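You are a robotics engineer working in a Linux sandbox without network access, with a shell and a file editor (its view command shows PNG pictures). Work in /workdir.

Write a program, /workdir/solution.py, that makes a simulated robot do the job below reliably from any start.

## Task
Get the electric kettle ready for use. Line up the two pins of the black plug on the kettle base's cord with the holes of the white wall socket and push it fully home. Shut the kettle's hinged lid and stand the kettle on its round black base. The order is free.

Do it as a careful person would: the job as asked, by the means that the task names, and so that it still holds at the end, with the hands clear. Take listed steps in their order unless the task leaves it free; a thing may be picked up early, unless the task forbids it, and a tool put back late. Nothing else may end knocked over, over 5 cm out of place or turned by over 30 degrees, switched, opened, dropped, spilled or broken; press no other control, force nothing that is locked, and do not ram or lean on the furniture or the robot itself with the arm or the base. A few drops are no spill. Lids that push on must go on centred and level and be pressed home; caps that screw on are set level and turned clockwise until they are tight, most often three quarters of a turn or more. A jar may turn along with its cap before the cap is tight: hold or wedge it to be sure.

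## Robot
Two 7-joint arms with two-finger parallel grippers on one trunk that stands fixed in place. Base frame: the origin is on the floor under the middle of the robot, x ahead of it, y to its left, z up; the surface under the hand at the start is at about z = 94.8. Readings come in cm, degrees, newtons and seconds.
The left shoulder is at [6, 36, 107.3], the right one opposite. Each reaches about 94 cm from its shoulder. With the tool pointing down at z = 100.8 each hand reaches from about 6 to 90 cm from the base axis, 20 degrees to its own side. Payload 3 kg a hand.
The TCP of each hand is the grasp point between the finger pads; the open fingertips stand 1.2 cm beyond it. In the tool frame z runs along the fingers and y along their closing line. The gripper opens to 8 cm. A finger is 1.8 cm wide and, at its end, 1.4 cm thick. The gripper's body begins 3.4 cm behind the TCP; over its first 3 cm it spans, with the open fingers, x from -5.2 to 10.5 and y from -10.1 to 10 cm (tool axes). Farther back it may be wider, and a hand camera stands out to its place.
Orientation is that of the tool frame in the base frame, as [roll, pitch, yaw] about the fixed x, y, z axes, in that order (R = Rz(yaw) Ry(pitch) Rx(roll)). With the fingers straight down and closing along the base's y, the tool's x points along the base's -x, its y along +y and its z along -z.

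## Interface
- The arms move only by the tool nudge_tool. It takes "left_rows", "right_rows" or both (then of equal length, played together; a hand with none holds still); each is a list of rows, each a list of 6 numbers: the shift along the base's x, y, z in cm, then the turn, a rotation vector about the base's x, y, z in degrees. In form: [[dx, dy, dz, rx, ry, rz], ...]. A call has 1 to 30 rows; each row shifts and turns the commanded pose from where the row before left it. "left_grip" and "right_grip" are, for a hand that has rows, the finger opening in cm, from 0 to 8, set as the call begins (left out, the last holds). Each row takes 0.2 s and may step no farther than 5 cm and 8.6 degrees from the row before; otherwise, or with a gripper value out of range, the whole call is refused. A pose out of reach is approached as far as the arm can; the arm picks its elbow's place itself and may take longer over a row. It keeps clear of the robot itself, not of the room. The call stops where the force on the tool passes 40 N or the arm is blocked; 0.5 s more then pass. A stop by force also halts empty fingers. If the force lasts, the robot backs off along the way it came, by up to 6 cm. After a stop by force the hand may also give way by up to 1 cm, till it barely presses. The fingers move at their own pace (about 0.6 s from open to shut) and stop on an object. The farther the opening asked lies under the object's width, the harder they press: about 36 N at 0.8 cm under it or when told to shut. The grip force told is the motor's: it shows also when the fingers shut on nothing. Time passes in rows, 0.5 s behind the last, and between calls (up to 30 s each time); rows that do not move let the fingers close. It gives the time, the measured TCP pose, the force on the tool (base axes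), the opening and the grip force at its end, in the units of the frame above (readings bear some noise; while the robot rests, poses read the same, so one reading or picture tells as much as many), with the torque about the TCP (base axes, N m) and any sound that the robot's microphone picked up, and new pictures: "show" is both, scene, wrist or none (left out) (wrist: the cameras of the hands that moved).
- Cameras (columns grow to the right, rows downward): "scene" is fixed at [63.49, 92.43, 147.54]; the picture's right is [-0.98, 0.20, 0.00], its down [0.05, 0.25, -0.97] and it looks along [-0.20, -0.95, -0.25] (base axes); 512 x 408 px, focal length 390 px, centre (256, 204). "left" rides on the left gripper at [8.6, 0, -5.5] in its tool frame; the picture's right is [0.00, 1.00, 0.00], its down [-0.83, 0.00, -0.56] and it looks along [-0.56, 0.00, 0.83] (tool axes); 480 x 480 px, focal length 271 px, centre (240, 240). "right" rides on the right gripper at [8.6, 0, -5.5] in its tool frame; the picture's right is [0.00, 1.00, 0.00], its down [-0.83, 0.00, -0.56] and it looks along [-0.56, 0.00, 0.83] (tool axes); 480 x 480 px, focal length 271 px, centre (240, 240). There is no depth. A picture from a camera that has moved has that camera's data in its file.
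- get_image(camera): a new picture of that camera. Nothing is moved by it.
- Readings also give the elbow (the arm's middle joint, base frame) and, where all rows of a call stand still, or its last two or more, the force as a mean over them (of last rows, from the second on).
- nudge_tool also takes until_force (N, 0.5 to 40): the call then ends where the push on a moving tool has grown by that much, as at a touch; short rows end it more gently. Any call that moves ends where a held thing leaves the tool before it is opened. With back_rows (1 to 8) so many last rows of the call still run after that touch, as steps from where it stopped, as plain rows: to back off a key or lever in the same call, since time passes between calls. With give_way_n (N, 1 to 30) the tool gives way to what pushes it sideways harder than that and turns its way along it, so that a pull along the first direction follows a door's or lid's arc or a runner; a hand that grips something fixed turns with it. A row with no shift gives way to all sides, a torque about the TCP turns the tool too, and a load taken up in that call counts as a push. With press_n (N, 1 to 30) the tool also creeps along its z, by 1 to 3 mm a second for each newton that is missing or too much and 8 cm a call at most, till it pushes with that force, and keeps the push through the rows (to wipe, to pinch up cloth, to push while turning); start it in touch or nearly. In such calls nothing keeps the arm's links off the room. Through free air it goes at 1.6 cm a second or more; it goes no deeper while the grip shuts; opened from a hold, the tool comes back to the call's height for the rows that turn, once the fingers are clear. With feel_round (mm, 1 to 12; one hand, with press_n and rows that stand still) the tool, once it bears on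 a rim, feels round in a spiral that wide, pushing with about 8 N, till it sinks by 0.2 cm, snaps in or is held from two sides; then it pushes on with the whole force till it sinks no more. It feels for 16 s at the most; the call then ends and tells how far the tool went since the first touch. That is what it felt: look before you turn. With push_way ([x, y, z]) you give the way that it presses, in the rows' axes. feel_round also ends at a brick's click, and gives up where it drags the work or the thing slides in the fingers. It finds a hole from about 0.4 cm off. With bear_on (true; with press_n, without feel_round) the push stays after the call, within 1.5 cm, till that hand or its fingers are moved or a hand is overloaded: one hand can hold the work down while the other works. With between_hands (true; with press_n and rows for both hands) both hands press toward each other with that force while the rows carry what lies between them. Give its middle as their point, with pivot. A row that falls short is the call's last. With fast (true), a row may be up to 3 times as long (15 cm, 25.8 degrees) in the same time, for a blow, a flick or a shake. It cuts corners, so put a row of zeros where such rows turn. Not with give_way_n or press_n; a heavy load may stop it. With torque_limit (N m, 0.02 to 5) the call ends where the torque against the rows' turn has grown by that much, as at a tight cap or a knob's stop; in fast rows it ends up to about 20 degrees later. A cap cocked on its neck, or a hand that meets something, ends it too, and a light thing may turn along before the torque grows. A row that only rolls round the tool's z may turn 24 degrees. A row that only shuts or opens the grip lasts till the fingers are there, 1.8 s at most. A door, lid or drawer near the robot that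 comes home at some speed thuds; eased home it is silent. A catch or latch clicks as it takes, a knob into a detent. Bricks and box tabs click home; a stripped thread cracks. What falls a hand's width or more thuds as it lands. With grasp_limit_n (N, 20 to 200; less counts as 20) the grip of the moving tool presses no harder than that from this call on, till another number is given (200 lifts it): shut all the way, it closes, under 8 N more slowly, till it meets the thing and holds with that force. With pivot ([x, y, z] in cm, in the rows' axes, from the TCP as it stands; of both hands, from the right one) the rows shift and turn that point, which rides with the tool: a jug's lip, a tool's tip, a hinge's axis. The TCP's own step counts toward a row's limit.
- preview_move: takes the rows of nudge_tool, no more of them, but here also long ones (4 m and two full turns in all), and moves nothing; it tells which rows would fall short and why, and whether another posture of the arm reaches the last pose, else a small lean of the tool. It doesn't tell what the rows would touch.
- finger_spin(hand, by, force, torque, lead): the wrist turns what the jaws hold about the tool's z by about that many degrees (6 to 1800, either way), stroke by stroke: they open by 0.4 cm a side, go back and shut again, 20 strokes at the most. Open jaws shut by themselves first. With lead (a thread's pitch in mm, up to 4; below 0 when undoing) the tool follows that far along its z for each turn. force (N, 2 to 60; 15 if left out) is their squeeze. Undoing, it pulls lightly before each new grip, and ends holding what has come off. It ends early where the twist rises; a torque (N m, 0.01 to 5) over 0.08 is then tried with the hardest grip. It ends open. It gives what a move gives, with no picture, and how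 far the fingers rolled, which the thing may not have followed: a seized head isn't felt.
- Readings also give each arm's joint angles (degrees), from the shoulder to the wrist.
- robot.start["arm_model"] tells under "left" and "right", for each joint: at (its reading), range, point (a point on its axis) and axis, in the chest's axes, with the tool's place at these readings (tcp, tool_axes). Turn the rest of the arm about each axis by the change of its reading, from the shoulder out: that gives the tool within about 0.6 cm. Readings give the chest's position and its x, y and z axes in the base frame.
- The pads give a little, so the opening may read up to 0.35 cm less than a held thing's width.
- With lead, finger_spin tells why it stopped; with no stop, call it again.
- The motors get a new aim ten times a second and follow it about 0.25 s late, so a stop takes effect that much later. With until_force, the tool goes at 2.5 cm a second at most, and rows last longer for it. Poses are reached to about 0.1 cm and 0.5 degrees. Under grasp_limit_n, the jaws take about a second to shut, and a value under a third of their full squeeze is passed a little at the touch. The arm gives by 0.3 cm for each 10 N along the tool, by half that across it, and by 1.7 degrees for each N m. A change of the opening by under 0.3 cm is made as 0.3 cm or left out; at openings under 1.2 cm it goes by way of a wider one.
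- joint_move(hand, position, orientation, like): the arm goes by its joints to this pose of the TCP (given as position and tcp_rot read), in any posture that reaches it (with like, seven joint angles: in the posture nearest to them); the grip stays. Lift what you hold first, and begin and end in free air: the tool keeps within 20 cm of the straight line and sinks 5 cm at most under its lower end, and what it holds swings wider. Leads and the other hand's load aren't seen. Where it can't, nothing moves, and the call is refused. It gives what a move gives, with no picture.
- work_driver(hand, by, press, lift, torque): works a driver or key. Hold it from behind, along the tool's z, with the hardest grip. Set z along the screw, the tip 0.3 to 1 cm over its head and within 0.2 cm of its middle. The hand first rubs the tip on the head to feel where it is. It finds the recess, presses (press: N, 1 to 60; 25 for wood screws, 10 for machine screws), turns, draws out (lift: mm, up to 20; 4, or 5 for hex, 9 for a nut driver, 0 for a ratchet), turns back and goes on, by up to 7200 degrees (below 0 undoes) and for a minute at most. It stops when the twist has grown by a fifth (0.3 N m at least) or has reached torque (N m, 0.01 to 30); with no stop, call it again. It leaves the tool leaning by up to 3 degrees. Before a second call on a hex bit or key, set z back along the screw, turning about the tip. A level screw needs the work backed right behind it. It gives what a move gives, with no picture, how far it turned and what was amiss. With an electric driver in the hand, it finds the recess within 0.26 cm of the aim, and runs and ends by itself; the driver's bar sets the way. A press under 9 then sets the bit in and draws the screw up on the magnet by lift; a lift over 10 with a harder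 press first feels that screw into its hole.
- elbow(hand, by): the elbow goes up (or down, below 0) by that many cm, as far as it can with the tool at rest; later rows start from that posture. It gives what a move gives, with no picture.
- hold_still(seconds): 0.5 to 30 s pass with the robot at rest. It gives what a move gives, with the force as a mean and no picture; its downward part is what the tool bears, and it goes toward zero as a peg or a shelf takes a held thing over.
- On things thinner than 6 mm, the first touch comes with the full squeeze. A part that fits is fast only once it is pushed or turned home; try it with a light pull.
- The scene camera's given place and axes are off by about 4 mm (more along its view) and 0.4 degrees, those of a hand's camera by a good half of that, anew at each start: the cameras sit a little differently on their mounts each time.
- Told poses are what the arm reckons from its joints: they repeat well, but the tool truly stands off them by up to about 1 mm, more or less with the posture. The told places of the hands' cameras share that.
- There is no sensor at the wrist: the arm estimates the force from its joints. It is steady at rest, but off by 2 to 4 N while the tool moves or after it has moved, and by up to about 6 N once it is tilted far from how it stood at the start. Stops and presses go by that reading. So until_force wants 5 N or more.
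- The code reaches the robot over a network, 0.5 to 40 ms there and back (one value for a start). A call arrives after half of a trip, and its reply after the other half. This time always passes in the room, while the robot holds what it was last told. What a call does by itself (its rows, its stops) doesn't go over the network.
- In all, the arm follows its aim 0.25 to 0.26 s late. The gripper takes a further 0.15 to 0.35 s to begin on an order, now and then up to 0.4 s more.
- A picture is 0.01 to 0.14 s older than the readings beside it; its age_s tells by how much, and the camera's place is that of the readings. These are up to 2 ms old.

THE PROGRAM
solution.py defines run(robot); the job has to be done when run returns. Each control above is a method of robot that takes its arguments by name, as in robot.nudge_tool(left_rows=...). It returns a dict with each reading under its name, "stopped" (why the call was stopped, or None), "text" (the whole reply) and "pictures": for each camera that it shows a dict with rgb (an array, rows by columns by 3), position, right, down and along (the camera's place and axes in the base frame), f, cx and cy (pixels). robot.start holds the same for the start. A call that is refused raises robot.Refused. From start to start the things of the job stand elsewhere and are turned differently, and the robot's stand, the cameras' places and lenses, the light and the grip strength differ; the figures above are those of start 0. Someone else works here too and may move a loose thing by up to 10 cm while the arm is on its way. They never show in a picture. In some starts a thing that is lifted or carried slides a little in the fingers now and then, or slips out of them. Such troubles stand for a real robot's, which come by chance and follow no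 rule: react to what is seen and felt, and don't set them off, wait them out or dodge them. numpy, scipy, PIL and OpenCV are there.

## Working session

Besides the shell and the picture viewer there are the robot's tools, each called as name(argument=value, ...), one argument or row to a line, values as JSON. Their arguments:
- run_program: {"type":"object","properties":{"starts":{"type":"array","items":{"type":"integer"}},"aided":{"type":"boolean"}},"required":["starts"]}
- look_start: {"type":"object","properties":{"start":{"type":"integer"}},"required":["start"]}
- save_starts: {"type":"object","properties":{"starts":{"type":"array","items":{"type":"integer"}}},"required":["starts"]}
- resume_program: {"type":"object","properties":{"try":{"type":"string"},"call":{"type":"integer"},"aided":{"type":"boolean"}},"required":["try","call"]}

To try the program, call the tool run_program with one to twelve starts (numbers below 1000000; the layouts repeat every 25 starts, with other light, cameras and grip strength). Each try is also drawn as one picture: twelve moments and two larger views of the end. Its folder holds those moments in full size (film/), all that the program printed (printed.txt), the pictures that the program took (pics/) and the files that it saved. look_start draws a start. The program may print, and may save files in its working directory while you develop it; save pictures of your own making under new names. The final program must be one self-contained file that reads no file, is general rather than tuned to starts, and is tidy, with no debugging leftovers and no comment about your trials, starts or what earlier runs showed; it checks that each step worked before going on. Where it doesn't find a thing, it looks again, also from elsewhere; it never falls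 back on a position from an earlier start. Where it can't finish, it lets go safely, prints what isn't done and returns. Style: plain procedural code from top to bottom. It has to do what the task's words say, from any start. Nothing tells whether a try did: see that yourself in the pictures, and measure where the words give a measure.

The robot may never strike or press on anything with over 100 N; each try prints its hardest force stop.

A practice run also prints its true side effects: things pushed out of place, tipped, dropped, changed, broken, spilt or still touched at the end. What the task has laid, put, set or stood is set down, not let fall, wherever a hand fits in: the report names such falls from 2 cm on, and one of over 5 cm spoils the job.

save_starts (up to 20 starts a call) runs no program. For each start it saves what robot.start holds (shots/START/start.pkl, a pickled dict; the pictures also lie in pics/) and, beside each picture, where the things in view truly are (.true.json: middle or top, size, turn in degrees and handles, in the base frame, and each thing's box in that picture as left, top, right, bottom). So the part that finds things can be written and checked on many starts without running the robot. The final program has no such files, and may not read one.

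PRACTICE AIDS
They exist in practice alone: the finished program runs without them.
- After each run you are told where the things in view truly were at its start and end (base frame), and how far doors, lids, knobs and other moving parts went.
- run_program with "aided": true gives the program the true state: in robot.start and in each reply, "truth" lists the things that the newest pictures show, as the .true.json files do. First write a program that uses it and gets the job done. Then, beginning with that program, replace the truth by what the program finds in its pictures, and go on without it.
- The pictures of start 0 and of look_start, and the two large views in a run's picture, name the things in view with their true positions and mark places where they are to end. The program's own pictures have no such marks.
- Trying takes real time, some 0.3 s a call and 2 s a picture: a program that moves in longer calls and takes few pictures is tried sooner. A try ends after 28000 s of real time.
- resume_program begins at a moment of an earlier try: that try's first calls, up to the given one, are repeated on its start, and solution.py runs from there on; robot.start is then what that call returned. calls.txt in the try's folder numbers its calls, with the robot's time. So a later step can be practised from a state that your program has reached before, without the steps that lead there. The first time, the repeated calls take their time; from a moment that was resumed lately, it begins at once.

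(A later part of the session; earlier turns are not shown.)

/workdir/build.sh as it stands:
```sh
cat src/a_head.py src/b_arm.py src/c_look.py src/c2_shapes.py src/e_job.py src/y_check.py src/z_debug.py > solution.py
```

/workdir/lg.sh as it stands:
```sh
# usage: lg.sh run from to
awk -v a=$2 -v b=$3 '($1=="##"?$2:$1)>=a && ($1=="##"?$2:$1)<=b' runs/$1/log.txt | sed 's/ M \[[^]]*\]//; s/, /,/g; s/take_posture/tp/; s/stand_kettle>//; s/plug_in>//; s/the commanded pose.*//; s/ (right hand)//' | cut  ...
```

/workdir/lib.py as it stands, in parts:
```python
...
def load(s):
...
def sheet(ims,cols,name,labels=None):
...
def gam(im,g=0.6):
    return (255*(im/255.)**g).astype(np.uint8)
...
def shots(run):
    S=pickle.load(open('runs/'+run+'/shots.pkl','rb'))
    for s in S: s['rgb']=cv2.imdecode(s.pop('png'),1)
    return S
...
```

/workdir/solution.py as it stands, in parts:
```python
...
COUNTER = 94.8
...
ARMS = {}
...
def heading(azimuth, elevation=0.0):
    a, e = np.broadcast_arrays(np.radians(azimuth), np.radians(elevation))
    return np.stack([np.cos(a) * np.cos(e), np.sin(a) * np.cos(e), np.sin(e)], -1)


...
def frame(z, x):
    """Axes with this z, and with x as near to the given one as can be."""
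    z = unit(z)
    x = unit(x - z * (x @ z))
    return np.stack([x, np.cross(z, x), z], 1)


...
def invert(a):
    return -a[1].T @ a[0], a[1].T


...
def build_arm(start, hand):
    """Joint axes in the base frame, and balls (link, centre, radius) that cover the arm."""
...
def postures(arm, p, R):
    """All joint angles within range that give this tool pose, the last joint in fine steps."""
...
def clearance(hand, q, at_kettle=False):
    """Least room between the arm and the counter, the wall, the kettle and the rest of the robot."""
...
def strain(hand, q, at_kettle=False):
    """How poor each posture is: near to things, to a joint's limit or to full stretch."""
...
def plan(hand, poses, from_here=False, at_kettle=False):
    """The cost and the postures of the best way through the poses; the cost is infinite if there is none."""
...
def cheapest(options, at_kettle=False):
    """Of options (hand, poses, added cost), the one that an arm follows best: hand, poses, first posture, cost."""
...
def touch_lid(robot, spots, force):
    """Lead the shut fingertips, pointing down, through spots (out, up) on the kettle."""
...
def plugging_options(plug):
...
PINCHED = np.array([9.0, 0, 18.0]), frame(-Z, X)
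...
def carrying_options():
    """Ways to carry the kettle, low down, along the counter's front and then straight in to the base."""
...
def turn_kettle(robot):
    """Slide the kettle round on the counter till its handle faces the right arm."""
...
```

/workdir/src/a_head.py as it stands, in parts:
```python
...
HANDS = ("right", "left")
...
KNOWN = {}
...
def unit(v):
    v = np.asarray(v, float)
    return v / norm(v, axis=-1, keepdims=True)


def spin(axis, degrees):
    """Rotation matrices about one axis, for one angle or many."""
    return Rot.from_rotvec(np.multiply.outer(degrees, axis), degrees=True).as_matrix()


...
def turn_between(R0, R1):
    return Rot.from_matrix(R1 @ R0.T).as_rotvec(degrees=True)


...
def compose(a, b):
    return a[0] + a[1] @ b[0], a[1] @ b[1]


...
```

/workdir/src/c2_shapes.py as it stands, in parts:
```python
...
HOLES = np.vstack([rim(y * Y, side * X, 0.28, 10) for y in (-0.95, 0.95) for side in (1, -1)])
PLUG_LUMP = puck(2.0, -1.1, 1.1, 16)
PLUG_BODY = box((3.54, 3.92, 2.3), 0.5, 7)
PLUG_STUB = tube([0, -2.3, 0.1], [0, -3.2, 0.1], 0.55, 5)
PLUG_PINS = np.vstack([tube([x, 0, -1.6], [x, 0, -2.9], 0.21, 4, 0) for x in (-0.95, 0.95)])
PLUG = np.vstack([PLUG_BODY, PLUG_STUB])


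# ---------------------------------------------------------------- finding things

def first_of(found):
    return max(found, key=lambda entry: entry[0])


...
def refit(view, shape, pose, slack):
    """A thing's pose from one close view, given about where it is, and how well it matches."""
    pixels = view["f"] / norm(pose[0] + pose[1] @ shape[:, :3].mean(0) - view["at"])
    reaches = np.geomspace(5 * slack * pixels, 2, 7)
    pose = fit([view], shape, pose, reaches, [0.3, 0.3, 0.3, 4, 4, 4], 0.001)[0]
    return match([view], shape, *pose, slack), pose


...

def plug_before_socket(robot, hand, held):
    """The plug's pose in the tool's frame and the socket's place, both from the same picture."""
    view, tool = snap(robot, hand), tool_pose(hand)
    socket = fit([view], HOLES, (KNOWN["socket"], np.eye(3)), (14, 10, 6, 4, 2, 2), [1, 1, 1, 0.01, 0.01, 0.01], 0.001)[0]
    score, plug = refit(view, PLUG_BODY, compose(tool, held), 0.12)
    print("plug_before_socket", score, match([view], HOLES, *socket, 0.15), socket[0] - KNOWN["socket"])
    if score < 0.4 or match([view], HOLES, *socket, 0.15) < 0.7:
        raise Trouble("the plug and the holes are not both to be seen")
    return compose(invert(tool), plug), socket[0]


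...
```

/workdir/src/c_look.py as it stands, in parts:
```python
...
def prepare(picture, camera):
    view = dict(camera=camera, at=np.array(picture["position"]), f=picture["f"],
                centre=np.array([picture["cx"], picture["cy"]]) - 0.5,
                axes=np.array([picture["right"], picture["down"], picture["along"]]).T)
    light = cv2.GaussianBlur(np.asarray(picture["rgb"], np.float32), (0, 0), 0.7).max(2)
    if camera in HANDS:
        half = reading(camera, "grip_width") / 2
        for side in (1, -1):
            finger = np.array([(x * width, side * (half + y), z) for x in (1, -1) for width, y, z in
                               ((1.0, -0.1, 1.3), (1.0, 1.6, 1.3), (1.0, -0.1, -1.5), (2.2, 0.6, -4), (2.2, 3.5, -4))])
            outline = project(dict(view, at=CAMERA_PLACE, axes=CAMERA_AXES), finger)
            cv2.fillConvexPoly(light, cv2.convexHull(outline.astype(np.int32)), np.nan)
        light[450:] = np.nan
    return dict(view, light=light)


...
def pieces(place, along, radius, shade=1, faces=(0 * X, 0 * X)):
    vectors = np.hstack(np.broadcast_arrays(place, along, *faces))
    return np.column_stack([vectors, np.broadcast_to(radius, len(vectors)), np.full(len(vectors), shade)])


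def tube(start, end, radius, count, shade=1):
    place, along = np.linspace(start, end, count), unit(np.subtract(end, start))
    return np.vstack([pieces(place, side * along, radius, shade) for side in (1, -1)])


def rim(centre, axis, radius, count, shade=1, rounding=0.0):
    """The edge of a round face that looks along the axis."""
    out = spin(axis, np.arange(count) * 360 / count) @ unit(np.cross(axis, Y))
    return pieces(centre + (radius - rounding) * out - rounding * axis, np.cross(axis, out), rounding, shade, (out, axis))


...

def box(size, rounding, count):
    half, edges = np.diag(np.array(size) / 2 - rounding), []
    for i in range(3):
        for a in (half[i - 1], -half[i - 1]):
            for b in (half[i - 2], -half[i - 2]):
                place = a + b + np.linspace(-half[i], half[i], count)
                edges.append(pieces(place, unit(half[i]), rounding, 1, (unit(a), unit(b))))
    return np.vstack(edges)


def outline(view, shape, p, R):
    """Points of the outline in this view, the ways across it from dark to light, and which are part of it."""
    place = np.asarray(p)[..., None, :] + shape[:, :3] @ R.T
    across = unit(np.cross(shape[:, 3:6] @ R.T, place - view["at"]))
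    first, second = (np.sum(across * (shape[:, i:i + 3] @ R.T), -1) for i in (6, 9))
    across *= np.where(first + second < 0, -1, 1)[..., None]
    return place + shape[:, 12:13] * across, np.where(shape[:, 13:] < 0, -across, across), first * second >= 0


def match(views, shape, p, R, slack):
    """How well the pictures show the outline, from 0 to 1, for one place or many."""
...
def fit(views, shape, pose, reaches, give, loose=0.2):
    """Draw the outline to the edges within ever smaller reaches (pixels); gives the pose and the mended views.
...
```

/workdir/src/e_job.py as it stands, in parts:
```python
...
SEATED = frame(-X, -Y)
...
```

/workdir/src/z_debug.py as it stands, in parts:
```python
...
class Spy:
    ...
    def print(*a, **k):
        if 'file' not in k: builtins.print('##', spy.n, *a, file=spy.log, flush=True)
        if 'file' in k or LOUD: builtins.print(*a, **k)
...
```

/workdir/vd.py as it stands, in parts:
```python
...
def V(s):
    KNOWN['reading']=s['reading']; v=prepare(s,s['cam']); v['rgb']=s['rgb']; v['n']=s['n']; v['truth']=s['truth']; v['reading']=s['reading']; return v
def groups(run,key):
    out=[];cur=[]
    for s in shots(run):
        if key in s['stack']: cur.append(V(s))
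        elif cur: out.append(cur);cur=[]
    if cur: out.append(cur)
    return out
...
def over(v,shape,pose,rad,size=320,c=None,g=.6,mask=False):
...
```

View /workdir/v/a.png

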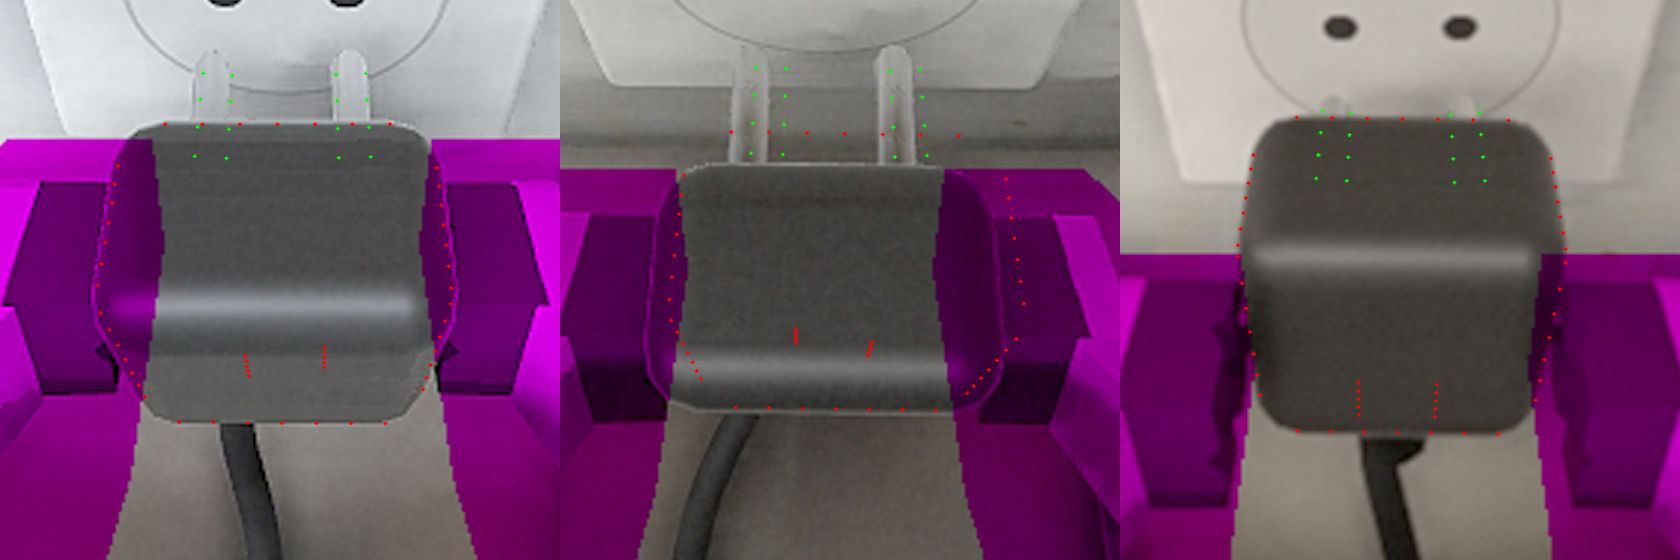

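```bash
cd /workdir && python3 - <<'E'
s=open('src/c_look.py').read()
a=s.index('def box(');b=s.index('def outline(')
s=s[:a]+'''def box(size, rounding, count, shade=1):
    half, edges = np.diag(np.array(size) / 2 - rounding), []
    for i in range(3):
        for a in (half[i - 1], -half[i - 1]):
            for b in (half[i - 2], -half[i - 2]):
                k = np.concatenate([[-1, -1], np.linspace(-1, 1, count), [1, 1]])[:, None]
                out = unit(unit(a) + np.outer([-1.7, -0.6] + [0] * count + [0.6, 1.7], unit(half[i])))
                edges.append(pieces(a + b + k * half[i], np.cross(out, unit(b)), rounding, shade, (out, unit(b))))
    return np.vstack(edges)


'''+s[b:]
s=s.replace('    if camera in HANDS:\n','    if camera in HANDS and not KNOWN["held"]:\n')
open('src/c_look.py','w').write(s)
s=open('src/c2_shapes.py').read()
s=s.replace('PLUG_BODY = box((3.54, 3.92, 2.3), 0.5, 7)','PLUG_BODY = box((3.54, 3.92, 2.3), 0.5, 6)')
s=s.replace('''PLUG = np.vstack([PLUG_BODY, PLUG_STUB])
''','''PLUG = np.vstack([PLUG_BODY, PLUG_STUB])
PLUG_CLOSE = np.vstack([box((3.6, 4.0, 2.4), 0.5, 9, 0)]
                       + [tube([x, 0, -1.5], [x, 0, -2.9], 0.22, 9, 0) for x in (-0.95, 0.95)]
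                       + [rim(np.array([x, 0, -3.1]), -Z, 0.22, 10, 0, 0.22) for x in (-0.95, 0.95)])
''')
s=s.replace('''def plug_before_socket(''','''def held_plug_in(view, plug):
    """The plug between the pads, where it may have slid and pitched; pins that its body hides are left out."""
    p, R = plug
    eye = (view["at"] - p) @ R
    depth = -PLUG_CLOSE[:, 2]
    shape = PLUG_CLOSE[(depth < 1.2) | (depth > 1.1 + 1.9 * (eye[2] + 1.1) / (eye[1] - 1.9))]
    found = []
    for off in np.random.default_rng(0).normal(size=(120, 4)) * np.linspace(0.3, 1.6, 120)[:, None]:
        guess = p + off[:3] * [0.3, 0.15, 0.3], spin(Y, 7 * off[3]) @ R
        pose = fit([view], shape, guess, (8, 6, 4, 3, 2, 2), [0.5, 0.5, 0.5, 0.3, 6, 0.3], 0.001)[0]
        odd = (norm(pose[0] - p) / 6) ** 2 + (norm(turn_between(R, pose[1])) / 90) ** 2
        found.append((match([view], shape, *pose, 0.035) - odd, pose))
    return first_of(found)


def plug_before_socket(''')
s=s.replace('score, plug = refit(view, PLUG_BODY, compose(tool, held), 0.12)','score, plug = held_plug_in(view, compose(tool, held))').replace('if score < 0.4 or match([view], HOLES','if score < 0.25 or match([view], HOLES')
open('src/c2_shapes.py','w').write(s)
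s=open('vd.py').read()
s=s.replace("KNOWN['reading']=s['reading'];","KNOWN['reading']=s['reading']; KNOWN['held']=s['cam']!='scene' and 1.5<s['reading'][s['cam']+'_grip_width']<4.1;")
open('vd.py','w').write(s)
E
sh build.sh; cat > t5.py <<'E'
from vd import *
ims=[]
for run in ('009_start1','009_start2','009_start13'):
  for v in groups(run,'plug_in_hand')[0]:
    S=np.array(v['truth']['wall socketcentre']['centre'])-1.1*X
    so=fit([v], HOLES, (S, np.eye(3)), (14, 10, 6, 4, 2, 2), [1, 1, 1, 0.01, 0.01, 0.01], 0.001)[0]
    t=(np.array(v['truth']['kettle plugcentre']['centre'])-.95*X,SEATED); t0=time.time(); sc,q=held_plug_in(v,t)
    print('%.2f'%sc,q[0]-.95*q[1][:,2]-.95*X-t[0]-(so[0]-S),turn_between(t[1],q[1]),v['truth']['kettle plugcentre']['tilt'],time.time()-t0)
  ims.append(over(v,PLUG_CLOSE,q,3.6,560,mask=True))
sheet(ims,3,'v/a.png')
E
python3 t5.py
```

```text
0.63 [ 0.19  0.08 -0.31] [-0.   -6.54 -0.16] 96 0.7358741760253906
0.69 [ 0.11  0.05 -0.27] [-0.15 -7.5   0.24] 96 0.8419914245605469
0.71 [-0.04  0.04 -0.29] [-0.19 -5.22 -0.52] 98 1.1199755668640137
0.66 [-0.03  0.03 -0.37] [-0.1  -5.98 -0.27] 98 1.0181100368499756
0.73 [-0.02  0.02 -0.16] [ 0.32  0.16 -0.18] 88 0.6152956485748291
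0.75 [-0.03  0.03 -0.07] [ 0.45  0.35 -0.15] 88 0.6324939727783203
```

View /workdir/v/a.png

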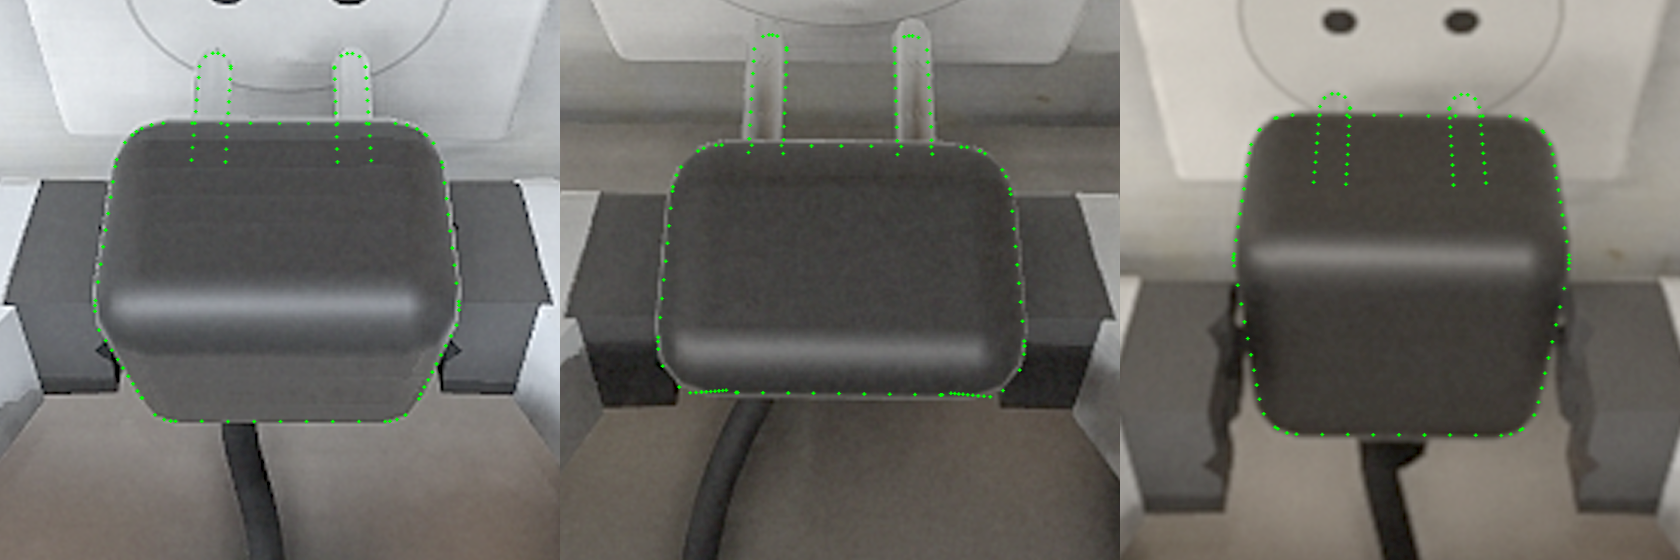

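```bash
cd /workdir && sed -i 's/box((3.6, 4.0, 2.4), 0.5, 9, 0)/box((3.51, 3.91, 2.31), 0.47, 9, 0)/' src/c2_shapes.py && sh build.sh && cat > dbg.py <<'E'
import warnings; warnings.simplefilter('ignore')
from lib import *
from solution import *
import solution as M
np.set_printoptions(precision=1,suppress=True,linewidth=170)
def setup(n):
    d,T=load(n); d=dict(d)
    KNOWN.update({"reading": d, "sounds": "", "hand": None, "held": None, "socket": None, "lid open": False})
    k=T['kettle']; at=np.array(k['centre'])-3.15*heading(k['yaw']); at[2]=COUNTER
    KNOWN['kettle']=at,spin(Z,k['yaw'])
    for h in HANDS: ARMS[h]=build_arm(d,h)
    for h in HANDS:
        sh=ARMS[h]['point'][0]; o=heading(35*np.sign(sh[1])); 
        ARMS[h]['aside']=d[h+'_joint angles']=plan(h,[(sh+42*o+32*Z,frame(-Z,-o))])[1][0]
    KNOWN['socket']=np.array(T['wall socket']['centre'])-1.1*X
    KNOWN['base']=np.array(T['kettle base top']['top'])
    t=T['kettle plug']
    return d,T,(np.array(t['centre'])+.95*Z,spin(Z,t['yaw']))
def why(h,poses,at_kettle=False):
    out=[]
    for p,R in poses:
        q=postures(ARMS[h],p,R)
        out.append('%d:%.0f/%.1f'%(len(q),strain(h,q,at_kettle).min(),clearance(h,q,at_kettle).max()) if len(q) else '-')
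    return ' '.join(out)
E
cat > t6.py <<'E'
from dbg import *
class Stop(Exception): pass
def ck(robot,options,o):
    r=cheapest(options,True); print(r[0],'%.0f'%r[3],end=' | '); raise Stop(r)
M.come_to_kettle=ck
for n in range(25):
    if n==21: continue
    d,T,plug=setup(n); print(n,end=' lid ')
    for sp in ([(11, 37), (11, 30.5), (6.5, 30.5), (0, 29.5)],[(-1.3, 34), (-1.3, 26), (-1.3, 23)]):
        try: touch_lid(None,sp,1)
        except Stop: pass
    r=cheapest(plugging_options(plug)); print('plug',r[1] and round(np.degrees(np.arccos(-r[1][1][1][:, 2] @ plug[1][:, 2]))),'%.0f'%r[3],end=' | ')
    r=cheapest(carrying_options(),True)
    if r[0] is None:
        try: turn_kettle(None)
        except Stop as e:
            if e.args[0][0]: KNOWN['kettle']=compose(e.args[0][1][-1],invert(PINCHED))
        r=cheapest(carrying_options(),True)
    print('carry %.0f'%r[3])
E
python3 t6.py
```

```text
0 lid left 9 | left 6 | plug 9 80 | left 37 | carry 55
1 lid left 8 | left 9 | plug 11 77 | left 28 | carry 44
2 lid left 7 | left 5 | plug 22 209 | left 35 | carry 43
3 lid right 9 | right 7 | plug 11 80 | carry 52
4 lid right 9 | right 7 | plug 11 104 | carry 49
5 lid right 8 | right 9 | plug 2 354 | carry 78
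6 lid left 9 | left 8 | plug 11 76 | left 26 | carry 49
7 lid left 8 | right 9 | plug 11 81 | carry 150
8 lid left 7 | left 5 | plug 9 83 | left 36 | carry 52
9 lid left 8 | left 7 | plug 11 83 | left 33 | carry 43
10 lid left 9 | right 6 | plug 11 66 | right 23 | carry 47
11 lid right 11 | right 9 | plug 11 123 | carry 85
12 lid left 14 | left 13 | plug 11 66 | carry 67
13 lid left 13 | right 10 | plug 11 77 | carry 54
14 lid right 9 | right 8 | plug 10 104 | carry 51
15 lid left 8 | left 7 | plug 11 67 | left 33 | carry 43
16 lid left 11 | left 10 | plug 9 83 | carry 76
17 lid right 13 | right 5 | plug 11 65 | right 30 | carry 46
18 lid right 8 | left 9 | plug 11 63 | carry 59
19 lid left 7 | left 6 | plug 22 200 | left 33 | carry 41
20 lid left 8 | left 9 | plug 16 126 | left 28 | carry 48
22 lid right 9 | right 6 | plug 2 102 | right 14 | carry 49
23 lid left 13 | right 11 | plug 11 62 | carry 72
24 lid left 8 | left 6 | plug 11 89 | left 37 | carry 39
```

run_program(
  starts=[0,5,19,24],
  aided=true,
)

```text
start 0: the program ran to its end; ended at 452 s after 271 calls; force stops 0; side effects: none; picture: runs/010_start0/film.png
truly, at the start (base frame, cm): kettle plug middle [77.6, -12.7, 96.9], turned -76.0 degrees; wall socket middle [95.2, -16.5, 103.6], turned -90.0 degrees; kettle lid middle [27.4, 22.7, 120.4], turned to 82.0 degrees (shut 0.0, open 82.0); kettle middle [28.8, 21.0, 104.6], turned 129.0 degrees; kettle base top [78.8, -33.0, 98.3], turned 56.0 degrees; light switch rocker middle [93.4, -42.0, 134.3], turned to 7.0 degrees (shut -7.0, open 7.0); dish cloth middle [58.2, -22.2, 94.9], its own corners [[47.8, -11.3, 95.1], [47.2, -32.0, 94.9], [68.1, -32.7, 94.9], [68.6, -12.0, 94.9]], 100% lying open; kettle base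 middle [78.8, -33.0, 97.8], turned 56.0 degrees; kettle base cord middle [73.5, -17.7, 97.7]; kitchen scale middle [80.0, -30.0, 95.7], turned -90.0 degrees
truly, at the end (base frame, cm): kettle plug middle [93.8, -16.5, 103.6], turned -90.0 degrees; wall socket middle [95.2, -16.5, 103.6], turned -90.0 degrees; kettle lid middle [73.9, -25.2, 116.5], turned to -0.0 degrees (shut 0.0, open 82.0); kettle middle [73.5, -28.0, 106.4], turned -96.0 degrees; kettle base top [85.8, -36.6, 98.3], turned 17.0 degrees; kettle switch middle [63.7, -29.4, 98.8], turned to 0.0 degrees (shut 0.0, open 14.0); dish cloth middle [58.8, -22.2, 94.9], its own corners [[49.1, -10.7, 95.1], [47.2, -31.3, 94.9], [67.9, -33.3, 94.9], [69.9, -12.7, 94.9]], 100% lying open; breaded croquette middle [56.5, 2.0, 96.2]; kitchen scale tare button middle [71.4, -35.5, 96.7], slid to -0.0 (shut 0.0, open 0.2); light switch rocker middle [93.4, -42.0, 134.3], turned to 7.0 degrees (shut -7.0, open 7.0)
truly, parts that move: kettle lid turns from 0 (shut) to 82 (open) degrees: 82 at the start, -0 to 82 on the way, -0 at the end; light switch rocker turns from -7 (shut) to 7 (open) degrees: 7 at the start, 7 to 7 on the way, 7 at the end; kettle switch turns from 0 (shut) to 14 (open) degrees: 0 at the start, 0 to 0 on the way, 0 at the end; soap pump slides from 0 (shut) to 14 (open) mm: -0 at the start, -0 to -0 on the way, -0 at the end; kitchen scale tare button slides from 0 (shut) to 2 (open) mm: -0 at the start, -0 to -0 on the way, -0 at the end

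start 5: the program ran to its end; ended at 373 s after 220 calls; force stops 0; side effects: kettle was let fall 3 cm into its place; picture: runs/010_start5/film.png
truly, at the start (base frame, cm): kettle plug middle [77.4, -16.7, 96.9], turned 13.0 degrees; wall socket middle [95.2, -16.5, 103.6], turned -90.0 degrees; kettle lid middle [50.0, -5.7, 114.7], turned to -0.0 degrees (shut 0.0, open 82.0); kettle middle [47.7, -7.2, 104.6], turned -149.0 degrees; kettle base top [85.9, -2.6, 96.5], turned -169.0 degrees; kettle switch middle [40.7, -0.2, 97.0], turned to 0.0 degrees (shut 0.0, open 14.0); breaded croquette middle [58.9, 9.1, 96.2]; steel pan middle [58.6, 14.7, 96.8], turned -94.0 degrees; breaded croquette middle [60.6, 14.7, 96.2]
truly, at the end (base frame, cm): kettle plug middle [93.8, -16.5, 103.6], turned -90.0 degrees; wall socket middle [95.2, -16.5, 103.6], turned -90.0 degrees; kettle lid middle [74.4, -13.5, 114.7], turned to -0.0 degrees (shut 0.0, open 82.0); kettle middle [71.8, -12.4, 104.7], turned 157.0 degrees; kettle base top [85.9, 1.8, 96.5], turned -145.0 degrees; measuring jug middle [74.5, 29.0, 102.0], turned -90.0 degrees; breaded croquette middle [59.9, 24.0, 96.8]; breaded croquette middle [60.8, 19.5, 96.2]; side plate middle [56.6, 36.4, 95.8], turned -87.0 degrees; breaded croquette middle [60.6, 14.7, 96.2]; steel pan middle [58.6, 14.7, 96.8], turned -94.0 degrees; funnel middle [85.0, 18.0, 101.0], turned -90.0 degrees
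truly, parts that move: kettle lid turns from 0 (shut) to 82 (open) degrees: -0 at the start, -0 to -0 on the way, -0 at the end; kettle switch turns from 0 (shut) to 14 (open) degrees: 0 at the start, 0 to 0 on the way, 0 at the end; kitchen scale tare button slides from 0 (shut) to 2 (open) mm: -0 at the start, -0 to -0 on the way, -0 at the end; light switch rocker turns from -7 (shut) to 7 (open) degrees: 7 at the start, 7 to 7 on the way, 7 at the end; soap pump slides from 0 (shut) to 14 (open) mm: -0 at the start, -0 to -0 on the way, -0 at the end

start 19: the program ran to its end; ended at 517 s after 311 calls; force stops 1, the hardest at 40 N; side effects: dish cloth was pushed out of place; picture: runs/010_start19/film.png
truly, at the start (base frame, cm): kettle plug middle [78.0, -28.1, 96.8], turned 43.0 degrees; wall socket middle [100.2, -26.5, 103.6], turned -90.0 degrees; kettle lid middle [35.0, 12.3, 120.4], turned to 81.8 degrees (shut 0.0, open 82.0); kettle middle [36.0, 10.3, 104.6], turned 115.0 degrees; kettle base top [85.1, -10.6, 96.5], turned -94.0 degrees; kettle switch middle [43.7, 16.6, 97.0], turned to 0.0 degrees (shut 0.0, open 14.0)
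truly, at the end (base frame, cm): kettle plug middle [75.8, -27.9, 96.9], turned 46.0 degrees; wall socket middle [100.2, -26.5, 103.6], turned -90.0 degrees; kettle lid middle [76.8, -20.5, 115.5], turned to -0.0 degrees (shut 0.0, open 82.0); kettle middle [73.8, -20.0, 105.5], turned -164.0 degrees; kettle base top [91.0, -9.8, 96.5], turned -131.0 degrees; soap pump middle [92.3, 27.0, 108.8], slid to -0.0 (shut 0.0, open 1.4); measuring jug middle [79.5, 19.0, 102.0], turned -90.0 degrees; spray bottle middle [93.0, 38.0, 108.3], turned -90.0 degrees; noodle bowl middle [61.5, 45.0, 98.7], turned -90.0 degrees; dip dish middle [78.0, 35.0, 96.3], turned -90.0 degrees; side plate middle [61.5, 25.0, 95.8], turned -90.0 degrees; teacup middle [78.0, 47.0, 97.9], turned 110.0 degrees; soap pump bottle middle [93.5, 27.0, 100.6], turned -90.0 degrees; washing-up liquid middle [93.0, 50.0, 106.0], turned -90.0 degrees
truly, parts that move: kettle lid turns from 0 (shut) to 82 (open) degrees: 81.8 at the start, -0 to 81.8 on the way, -0 at the end; kettle switch turns from 0 (shut) to 14 (open) degrees: 0 at the start, 0 to 0 on the way, -0 at the end; kitchen scale tare button slides from 0 (shut) to 2 (open) mm: -0 at the start, -0 to -0 on the way, -0 at the end; spray bottle trigger turns from 0 (shut) to 20 (open) degrees: -0 at the start, -0 to -0 on the way, -0 at the end; soap pump slides from 0 (shut) to 14 (open) mm: -0 at the start, -0 to -0 on the way, -0 at the end

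start 24: the program ran to its end; ended at 641 s after 371 calls; force stops 0; side effects: funnel was pushed out of place; picture: runs/010_start24/film.png
truly, at the start (base frame, cm): kettle plug middle [68.3, -0.6, 96.9], turned -19.0 degrees; wall socket middle [95.2, -21.5, 103.6], turned -90.0 degrees; kettle lid middle [31.0, -2.4, 120.4], turned to 81.8 degrees (shut 0.0, open 82.0); kettle middle [32.1, -4.3, 104.6], turned 119.0 degrees; kettle base top [83.7, -4.8, 96.5], turned 94.0 degrees; kettle switch middle [39.4, 2.5, 97.0], turned to 0.0 degrees (shut 0.0, open 14.0); dish cloth middle [58.2, -27.2, 94.9], its own corners [[47.8, -16.4, 95.1], [47.2, -37.0, 94.9], [68.1, -37.7, 94.9], [68.6, -17.0, 94.9]], 100% lying open; breaded croquette middle [55.7, 13.0, 96.2]; breaded croquette middle [56.6, 7.6, 96.2]; steel pan middle [56.5, 5.0, 96.8], turned -90.0 degrees; breaded croquette middle [57.4, 2.4, 96.2]
truly, at the end (base frame, cm): kettle plug middle [92.9, -7.6, 96.8], turned -35.0 degrees; wall socket middle [95.2, -21.5, 103.6], turned -90.0 degrees; kettle lid middle [79.8, -17.0, 114.7], turned to -0.0 degrees (shut 0.0, open 82.0); kettle middle [77.0, -16.8, 104.6], turned 178.0 degrees; kettle base top [86.0, 4.9, 96.5], turned -133.0 degrees; kettle switch middle [74.9, -7.1, 97.0], turned to 0.0 degrees (shut 0.0, open 14.0); dish cloth middle [58.2, -27.2, 94.9], its own corners [[47.8, -16.4, 95.1], [47.2, -37.0, 94.9], [68.1, -37.7, 94.9], [68.6, -17.0, 94.9]], 100% lying open; breaded croquette middle [55.7, -2.7, 96.2]; breaded croquette middle [56.7, 2.6, 96.2]; kitchen scale middle [80.0, -35.0, 95.7], turned -90.0 degrees; kitchen scale tare button middle [71.4, -40.5, 96.7], slid to -0.0 (shut 0.0, open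 0.2); teacup middle [102.0, -14.5, 113.1], turned -50.0 degrees; kettle base cord middle [90.1, -9.6, 95.8]; steel pan middle [55.8, 5.2, 96.8], turned -91.0 degrees; teacup middle [102.0, -27.0, 113.1], turned -40.0 degrees; breaded croquette middle [55.9, 7.9, 96.2]
truly, parts that move: kettle lid turns from 0 (shut) to 82 (open) degrees: 81.8 at the start, -0 to 81.8 on the way, -0 at the end; kettle switch turns from 0 (shut) to 14 (open) degrees: 0 at the start, 0 to 0.1 on the way, 0 at the end; soap pump slides from 0 (shut) to 14 (open) mm: -0 at the start, -0 to -0 on the way, -0 at the end; light switch rocker turns from -7 (shut) to 7 (open) degrees: 7 at the start, 7 to 7 on the way, 7 at the end; kitchen scale tare button slides from 0 (shut) to 2 (open) mm: -0 at the start, -0 to -0 on the way, -0 at the end
```

```bash
cd /workdir && cat > sm.sh <<'E'
for d in $(ls -d runs/* | tail -$1); do echo "== $d: $(grep '^##' $d/log.txt | grep -E "${2:-.}" | cut -c4-${3:-130} | sed 's/  */ /g; s/\[ /[/g; s/ \]/]/g; s/0\.\([0-9]\)/.\1/g; s/\(\.[0-9][0-9]\)[0-9]*/\1/g; s/-*0\.\([] ]\)/0\1/g' | tr '\n' '|')"; done
E
sed -i 's#s/0\\.\\(\[0-9\]\\)/.\\1/g; ##; s#; s/-\*0\\.\\(\[\] \]\\)/0\\1/g#; s/\\.\\([] ]\\)/\\1/g#' sm.sh; sh sm.sh 4
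```

```text
== runs/010_start0: 15 E kettle [-0.1 -0.1 -0] [0 -0 -0] |20 check_kettle 0.64 [-0.33 0.24 0.13]|39 E kettle [-0.1 0 -0.3] [0 -0 -0] |49 E socket 0.89 [-0 -0.1 -0.1]|49 E base 0.52 [-1.3 1.3 0.7]|49 HELPED base_in|49 E spot [1 20 25]|58 E plug 0.84 [-0 -0.1 0.1] [1 0 -0] 3|58 lean 9.99 16|61 check_plug 0.91 [-0.04 -0.24 -0.25]|79 plug_before_socket 0.63 0.99 [0.3 -0.24 -0.02]|79 E inhand [-0.12 0.02 0.08] [-0.1 -2.8 -0.3] 91|81 plug_before_socket 0.64 0.99 [0.28 -0.21 -0.03]|81 E inhand [-0.11 -0.01 0.16] [0.1 0.3 0.1] 89|84 went [1.26 0.03 0.14] [5.4 -0.3 3.1]|86 FEEL clock: 156.5|90 pushed snap [2.26 0.04 0.15] [-16.1 -2.5 2.1]|103 E base 0.54 [0.1 0.5 -1.6]|103 HELPED base_in|119 E kettle [-0.1 -0.4 0.1] [1 0 -0] |123 check_kettle 0.76 [-0.24 0.34 0.02]|160 E kettle [0 0 0.1] [-0 0 0] |163 check_kettle 0.19 [-0.1 -1.74 0.23]|163 TROUBLE stand_kettle the kettle has been moved|172 E base 0.55 [-0.2 0.9 -1.6]|172 HELPED base_in|185 E kettle [-0.5 -0 0.2] [-1 0 -0] |190 check_kettle 0.60 [-0.05 0.5 -0.41]|194 kettle_in_hand 0.51 [0.15 0.2 -0.07] 1.89|196 kettle_in_hand 0.49 [-0.11 -0.49 -0.63] 0.47|217 kettle_in_hand 0.15 [0.46 0.1 -0.17] 2.25|227 seated 0.37 [-7.58 9.7 -0.41] 1.03 0.11|227 TROUBLE stand_kettle the kettle does not sit on its base|240 E base 0.47 [-0.7 0.9 -0.5]|240 HELPED base_in|251 E kettle [0.4 -0 0.1] [1 -1 92] |251 TROUBLE stand_kettle the kettle is out of reach|259 E base 0.54 [1.5 -0 -1.5]|259 HELPED base_in|270 E kettle [0.4 0 0.1] [1 -1 97] |270 TROUBLE stand_kettle the kettle is out of reach|271 Not done: standing the kettle on its base (the kettle is out of reach).|
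== runs/010_start19: 13 E kettle [0 0.1 -0.1] [0 0 1] |18 check_kettle 0.66 [0.06 0.23 0.29]|35 E kettle [-0 0 0.3] [0 0 1] |46 E socket 0.96 [0.2 0.1 0.2]|46 E base 0.79 [0.3 -0 -0.1]|46 E spot [16 38 42]|46 HELPED spot_plug|54 E plug 0.52 [-0.1 -0.9 -0.7] [17 -55 10] 58|56 check_plug 0.61 [-0.24 0.55 0.56]|66 TROUBLE plug_in the plug had to be set down anew|78 E socket 0.95 [0.2 -0 0.1]|78 E base 0.77 [0.4 0 -0.1]|78 E spot [1 27 37]|87 E plug 0.68 [-0.2 -0.6 -0.2] [14 -44 4] 48|89 check_plug 0.58 [-0.02 0.44 0.09]|99 TROUBLE plug_in the plug had to be set down anew|111 E socket 0.95 [0.1 0 0.1]|111 E base 0.75 [0.4 0.1 -0.1]|111 E spot [0 28 21]|120 E plug 0.64 [-0.1 -0.7 -0.5] [11 -50 0] 53|122 check_plug 0.76 [-0.22 0.47 0.32]|132 TROUBLE plug_in the plug had to be set down anew|144 E socket 0.95 [0.1 0 0.1]|144 E base 0.75 [0.4 0.1 -0.1]|144 E spot [2 1 29]|153 E plug 0.54 [-0 -0.7 -0.7] [10 -53 3] 55|155 check_plug 0.76 [-0.21 0.43 0.42]|165 TROUBLE plug_in the plug had to be set down anew|167 Not done: plugging in (the plug had to be set down anew).|173 E base 0.77 [0 0 0.1]|186 E kettle [-0.2 0.1 0.2] [0 -0 0] |189 check_kettle 0.74 [0.04 0.35 0.33]|213 TROUBLE stand_kettle it found no way there; nothing moved|224 E base 0.70 [0.5 -0.4 0.5]|235 E kettle [-0.1 0 0.1] [-1 0 1] |240 check_kettle 0.65 [-0.42 0.63 0.01]|244 kettle_in_hand 0.50 [0.1 0.34 0.21] 1.25|246 kettle_in_hand 0.53 [-0.08 -0.26 0.16] 1.05|268 TROUBLE stand_kettle stopped (right hand): the force on the tool passed its limit at 40 N (the readings are from after the |281 E base 0.44 [-1.1 0.7 0.2]|281 HELPED base_in|289 TROUBLE stand_kettle it found no way there; nothing moved|303 E base 0.50 [-0.3 0.6 -0.2]|303 HELPED base_in|310 TROUBLE stand_kettle it found no way there; nothing moved|311 Not done: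 standing the kettle on its base (it found no way there; nothing moved).|
== runs/010_start24: 15 E kettle [0 0.1 0] [-0 0 -0] |20 check_kettle 0.63 [-0.14 0.14 0.22]|36 E kettle [-0.1 0.1 0.1] [0 0 -0] |46 E socket 0.95 [0 -0 0.1]|46 E base 0.77 [0.2 0.1 -0]|46 E spot [4 9 12]|46 HELPED spot_plug|55 E plug 0.50 [-0 0.1 0.1] [-2 2 1] 1|55 lean 11.00 17|58 check_plug 0.77 [-0.18 0.05 -0.16]|61 TROUBLE plug_in something is in the fingers' way|76 E socket 0.95 [-0 0 0.1]|76 E base 0.77 [0.2 0.1 -0.1]|76 E spot [0 12 10]|85 E plug 0.54 [-0.1 0.1 0.1] [-2 2 -0] 1|85 lean 11.00 17|88 check_plug 0.84 [-0.18 0.09 -0.17]|107 plug_before_socket 0.47 0.99 [0.01 0.22 0.14]|107 E inhand [-0.73 -0.03 -0.24] [-0.2 8.8 0] 113|109 plug_before_socket 0.53 0.60 [0.32 0.15 -0.21]|109 TROUBLE plug_in the plug and the holes are not both to be seen|123 E socket 0.95 [0 0 0]|123 E base 0.80 [0.2 0 -0.2]|123 E spot [5 6 23]|123 HELPED spot_plug|131 E plug 0.48 [0.3 -1.3 -3] [-59 47 75] 83|131 TROUBLE plug_in the plug is out of reach|145 E socket 0.95 [-0.1 0 0.1]|145 E base 0.82 [0.2 0.1 -0.1]|145 E spot [4 36 39]|145 HELPED spot_plug|153 E plug 0.45 [0.3 -1.2 -2.9] [87 -86 68] 83|153 TROUBLE plug_in the plug is out of reach|155 Not done: plugging in (the plug is out of reach).|162 E base 0.79 [0.1 -0.1 -0.2]|174 E kettle [0.1 0.1 0] [0 0 0] |177 check_kettle 0.76 [-0.23 0.04 0.41]|179 TROUBLE stand_kettle something is in the fingers' way|191 E base 0.75 [0 -0.1 -0.1]|204 E kettle [0 0 0.3] [0 0 -1] |207 check_kettle 0.77 [-0.3 -0.05 0.19]|242 E kettle [-0.1 -0 0.1] [-0 -0 0] |245 check_kettle 0.63 [0.16 0.47 -0.38]|249 kettle_in_hand 0.47 [0.31 0.02 -0.02] 2.11|251 kettle_in_hand 0.34 [-0.5 -0.09 -0.16] 2.85|272 kettle_in_hand 0.15 [-0.07 0.24 0.33] 4.02|283 seated 0.60 [-5.47 -8.59 -0.99] 1.97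 0.16|283 TROUBLE stand_kettle the kettle does not sit on its base|295 E base 0.51 [-1.6 -0.8 1.5]|295 HELPED base_in|309 E kettle [0.5 0.2 0.9] [-1 3 -0] |313 check_kettle 0.79 [-0.84 -0.21 0.17]|317 kettle_in_hand 0.44 [-0.09 -0.09 -0.06] 3.95|319 kettle_in_hand 0.36 [-0.25 -0.22 0.02] 1.11|324 kettle_in_hand 0.10 [0.14 0.3 0.09] 5.41|335 seated 0.44 [-6.88 -12.51 -0.71] 0.30 0.08|335 TROUBLE stand_kettle the kettle does not sit on its base|345 E base 0.70 [0.3 0.3 -0]|356 E kettle [0.2 -0 0] [-0 1 -0] |362 check_kettle 0.81 [-0.85 0.07 0.35]|366 kettle_in_hand 0.44 [-0.08 -0.34 0.17] 2.20|368 kettle_in_hand 0.39 [-0.08 -0.42 0.14] 0.82|369 TROUBLE stand_kettle the kettle has slipped out of the fingers|371 Not done: standing the kettle on its base (the kettle has slipped out of the fingers).|
== runs/010_start5: 16 E kettle [-0.1 0.2 0.3] [0 0 1] |21 check_kettle 0.51 [-0.17 -0.24 -0.04]|37 E socket 0.91 [-0.1 0.1 0]|37 E base 0.80 [0.1 -0 -0]|37 E spot [1 10 22]|45 E plug 0.56 [-0 0.1 0.1] [1 3 0] 1|45 lean 5.00 24|48 check_plug 0.54 [-0 -0.24 -0.3]|74 plug_before_socket 0.70 0.99 [0.27 0.12 0]|74 E inhand [-0.03 -0.05 -0.11] [0.5 -9.7 -0.8] 101|76 plug_before_socket 0.57 0.99 [0.24 0.13 -0.07]|76 E inhand [-0.07 -0 -0.02] [-0.1 -0.5 -0.3] 91|79 went [1.37 0.02 -0.04] [3 -1.8 0.9]|87 pushed snap [2.33 -0.01 0] [-20.6 -3.3 1.3]|102 E base 0.69 [0.1 0 -0.1]|115 E kettle [-0.1 0.2 0.4] [-0 0 1] |120 check_kettle 0.78 [-0.25 -0.56 0.17]|124 kettle_in_hand 0.51 [0.04 -0.08 0.11] 3.79|126 kettle_in_hand 0.40 [-0.24 -0.07 0.2] 1.44|142 kettle_in_hand 0.10 [0.02 0.38 0.32] 4.47|153 seated 0.27 [-10.83 -10.02 0.28] 2.56 -0.01|153 TROUBLE stand_kettle the kettle does not sit on its base|170 E base 0.55 [0.3 0.3 -0.2]|179 TROUBLE stand_kettle it found no way there; nothing moved|190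 E base 0.74 [0.3 0.1 -0.2]|199 TROUBLE stand_kettle it found no way there; nothing moved|210 E base 0.74 [0.4 0.1 -0.2]|219 TROUBLE stand_kettle it found no way there; nothing moved|220 Not done: standing the kettle on its base (it found no way there; nothing moved).|
```

```bash
cd /workdir && sh lg.sh 010_start5 123 146 230 | sed 's/plug\[[^ ]* //'; sh lg.sh 010_start19 205 214 120;  python3 -c "
from lib import *
ims=[];L=[]
for run,ns in (('010_start5',[126,142]),('010_start0',[217]),('010_start24',[272,107,109])):
    for s in shots(run):
        if s['n'] in ns: ims.append(cv2.resize(gam(s['rgb'],.7),(300,300),interpolation=cv2.INTER_AREA)); L.append(s['n'])
sheet(ims,6,'v/a.png',L)
"
```

```text
123 216.9 take r [43.33,-9.76,112.18] [45,-33,-16,160,-40,9,33] F [-1.4,-3.2,1.1] w 2.4   ttle[47.7,-7.2,104.6]/-149.0/1
124 217.8 kettle_in_hand>snap r [43.33,-9.76,112.18] [45,-33,-16,160,-40,9,33] F [-1.4,-3.3,1.1] w 2.4   ttle[47.7,-7.2,104.6]/-149.0/1
## 124 kettle_in_hand 0.5120118730767839 [ 0.04 -0.08  0.11] 3.797833696924418
125 219.3 glide r [43.37,-9.64,114.2] [49,-36,-18,158,-37,14,31] F [-1.1,-1.1,-9.1] w 2.4   ttle[47.0,-7.5,106.2]/-148.0/5
126 220.4 kettle_in_hand>snap r [43.38,-9.64,114.22] [48,-36,-18,158,-37,14,31] F [-1.7,0.3,-9.6] w 2.4   ttle[47.1,-7.4,106.3]/-148.0/5
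## 126 kettle_in_hand 0.4013239084421335 [-0.24 -0.07  0.2 ] 1.4415653713959706
127 221.9 follow>tp r [44.47,-13.77,114.11] [60,-43,-36,159,-34,16,8] F [-0.9,-1.5,-8.0] w 2.4   ttle[47.7,-10.9,106.2]/-136.0/5
128 223.2 follow>tp r [45.72,-17.61,114.01] [65,-51,-47,158,-23,23,-19] F [-3.1,-0.6,-9.2] w 2.4   ttle[48.3,-14.2,106.1]/-124.0/5
129 224.4 follow>tp r [47.25,-21.18,113.89] [70,-58,-56,153,-21,35,-37] F [-2.0,-0.4,-7.8] w 2.4   ttle[49.0,-17.3,106.0]/-112.0/5
130 226.3 follow>tp r [48.87,-24.43,113.9] [73,-59,-62,145,-14,48,-55] F [-0.4,-0.3,-10.7] w 2.4   ttle[49.8,-20.2,106.0]/-100.0/5
131 227.3 follow>tp r [51.79,-24.12,113.91] [70,-49,-59,145,-6,38,-54] F [-3.2,-1.1,-9.0] w 2.4   ttle[53.4,-20.1,106.0]/-110.0/5
132 228.2 follow>tp r [54.75,-23.49,114.01] [70,-42,-58,144,-4,29,-48] F [-2.2,-1.4,-9.6] w 2.4   ttle[57.0,-19.8,106.0]/-120.0/5
133 229.1 follow>tp r [56.69,-23.05,114.7] [69,-36,-56,142,2,25,-47] F [-0.3,-1.0,-8.4] w 2.4   ttle[59.3,-19.6,106.8]/-125.0/5
134 230.0 follow>tp r [58.63,-22.67,115.49] [67,-30,-53,139,9,23,-47] F [-0.7,-2.6,-9.5] w 2.4   ttle[61.4,-19.5,107.5]/-130.0/5
135 231.0 follow>tp r [61.86,-21.62,115.39] [68,-21,-52,136,12,17,-39] F [-0.9,-1.3,-9.5] w 2.4   ttle[65.2,-19.0,107.4]/-140.0/5
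136 232.0 follow>tp r [65.35,-20.54,115.43] [67,-11,-51,131,15,13,-30] F [-2.6,0.4,-9.9] w 2.4   ttle[69.1,-18.5,107.4]/-150.0/5
137 233.3 follow>tp r [69.0,-19.19,115.42] [63,0,-47,125,15,11,-17] F [0.1,-1.3,-9.5] w 2.4   ttle[73.0,-17.8,107.4]/-160.0/5
138 235.2 follow>tp r [72.84,-17.87,115.41] [63,10,-49,116,8,13,1] F [-1.8,-2.3,-8.2] w 2.4   ttle[77.1,-17.2,107.4]/-170.0/5
139 236.1 follow>tp r [74.21,-13.75,115.55] [61,14,-45,111,7,14,6] F [-3.0,-3.2,-3.3] w 2.4   ttle[78.2,-14.3,107.2]/-170.0/12
140 237.0 follow>tp r [75.44,-9.65,116.37] [64,20,-47,104,10,17,7] F [-7.6,-6.4,9.6] w 2.4   ttle[79.3,-11.6,108.0]/-169.0/22
141 237.9 follow>tp r [76.61,-5.19,116.38] [64,26,-45,96,11,22,11] F [-8.6,-4.9,10.5] w 2.4   ttle[80.4,-9.0,108.4]/-169.0/37
142 238.9 kettle_in_hand>snap r [76.64,-5.14,116.38] [64,26,-45,96,11,22,11] F [-9.5,-4.2,10.9] w 2.4   ttle[80.5,-9.0,108.5]/-169.0/37
## 142 kettle_in_hand 0.10696656959878524 [0.02 0.38 0.32] 4.478188201405193
143 240.7 glide r [76.55,-4.95,116.35] [64,26,-45,96,10,20,12] F [-5.1,-0.5,-0.2] w 2.4  stopped in row 6: the force on the tool changed by as much as was asked; the  ttle[80.5,-8.9,108.5]/-169.0/37
144 243.1 release r [76.48,-5.01,116.61] [64,26,-46,97,10,20,12] F [-3.3,-0.9,0.9] w 8.0   ttle[79.0,-10.0,108.0]/154.0/23
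145 245.0 glide r [70.21,-5.86,122.27] [82,12,-60,106,-8,24,23] F [0.0,-1.7,1.5] w 8.0   ttle[71.8,-12.4,104.7]/157.0/1
146 246.7 kettle_seated>look>travel>tp r [69.33,-3.6,125.29] [84,12,-60,101,0,30,44] F [-0.1,-1.1,-0.2] w 8.0   ttle[71.8,-12.4,104.7]/157.0/1
205 348.2 turn_kettle>follow>tp l [40.22,2.14,113.01] [67,-14,-20,125,-5,69,-168] F [-1.6,-0.3,-5.0] w 2.38   plug[72.4,
206 349.2 turn_kettle>follow>tp l [38.78,0.68,112.98] [69,-14,-20,125,-5,69,-178] F [-1.0,-0.1,-7.7] w 2.38   plug[72.4,
207 350.1 turn_kettle>follow>tp l [37.15,-0.44,112.98] [78,-16,-26,125,-7,69,-187] F [0.4,2.2,-5.9] w 2.38   plug[72.4,-
208 351.0 turn_kettle>follow>tp l [35.37,-1.17,113.02] [84,-17,-29,126,-9,70,-196] F [-0.9,1.7,-7.2] w 2.38   plug[72.4,
209 351.8 turn_kettle>glide l [35.33,-1.16,112.93] [84,-17,-29,126,-9,70,-196] F [-1.2,-0.9,-1.5] w 2.38   plug[72.4,-31
210 353.3 turn_kettle>release l [35.32,-1.15,112.95] [84,-17,-29,126,-9,69,-196] F [-1.7,1.0,-0.2] w 7.95   plug[72.4,-3
211 355.2 turn_kettle>glide l [35.34,-1.12,122.96] [83,-18,-26,112,-8,84,-196] F [-1.6,-1.1,-2.5] w 7.95   plug[72.4,-31
212 357.8 find_kettle>look>travel>tp l [32.65,12.15,129.87] [73,-47,-18,128,-18,82,-138] F [-0.3,-0.7,-2.3] w 7.95   plu
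## 213 TROUBLE stand_kettle it found no way there; nothing moved
214 358.5 back_off>release l [32.64,12.14,129.87] [73,-47,-18,128,-18,82,-138] F [-0.2,-0.7,-2.6] w 7.95   plug[72.4,-31
```

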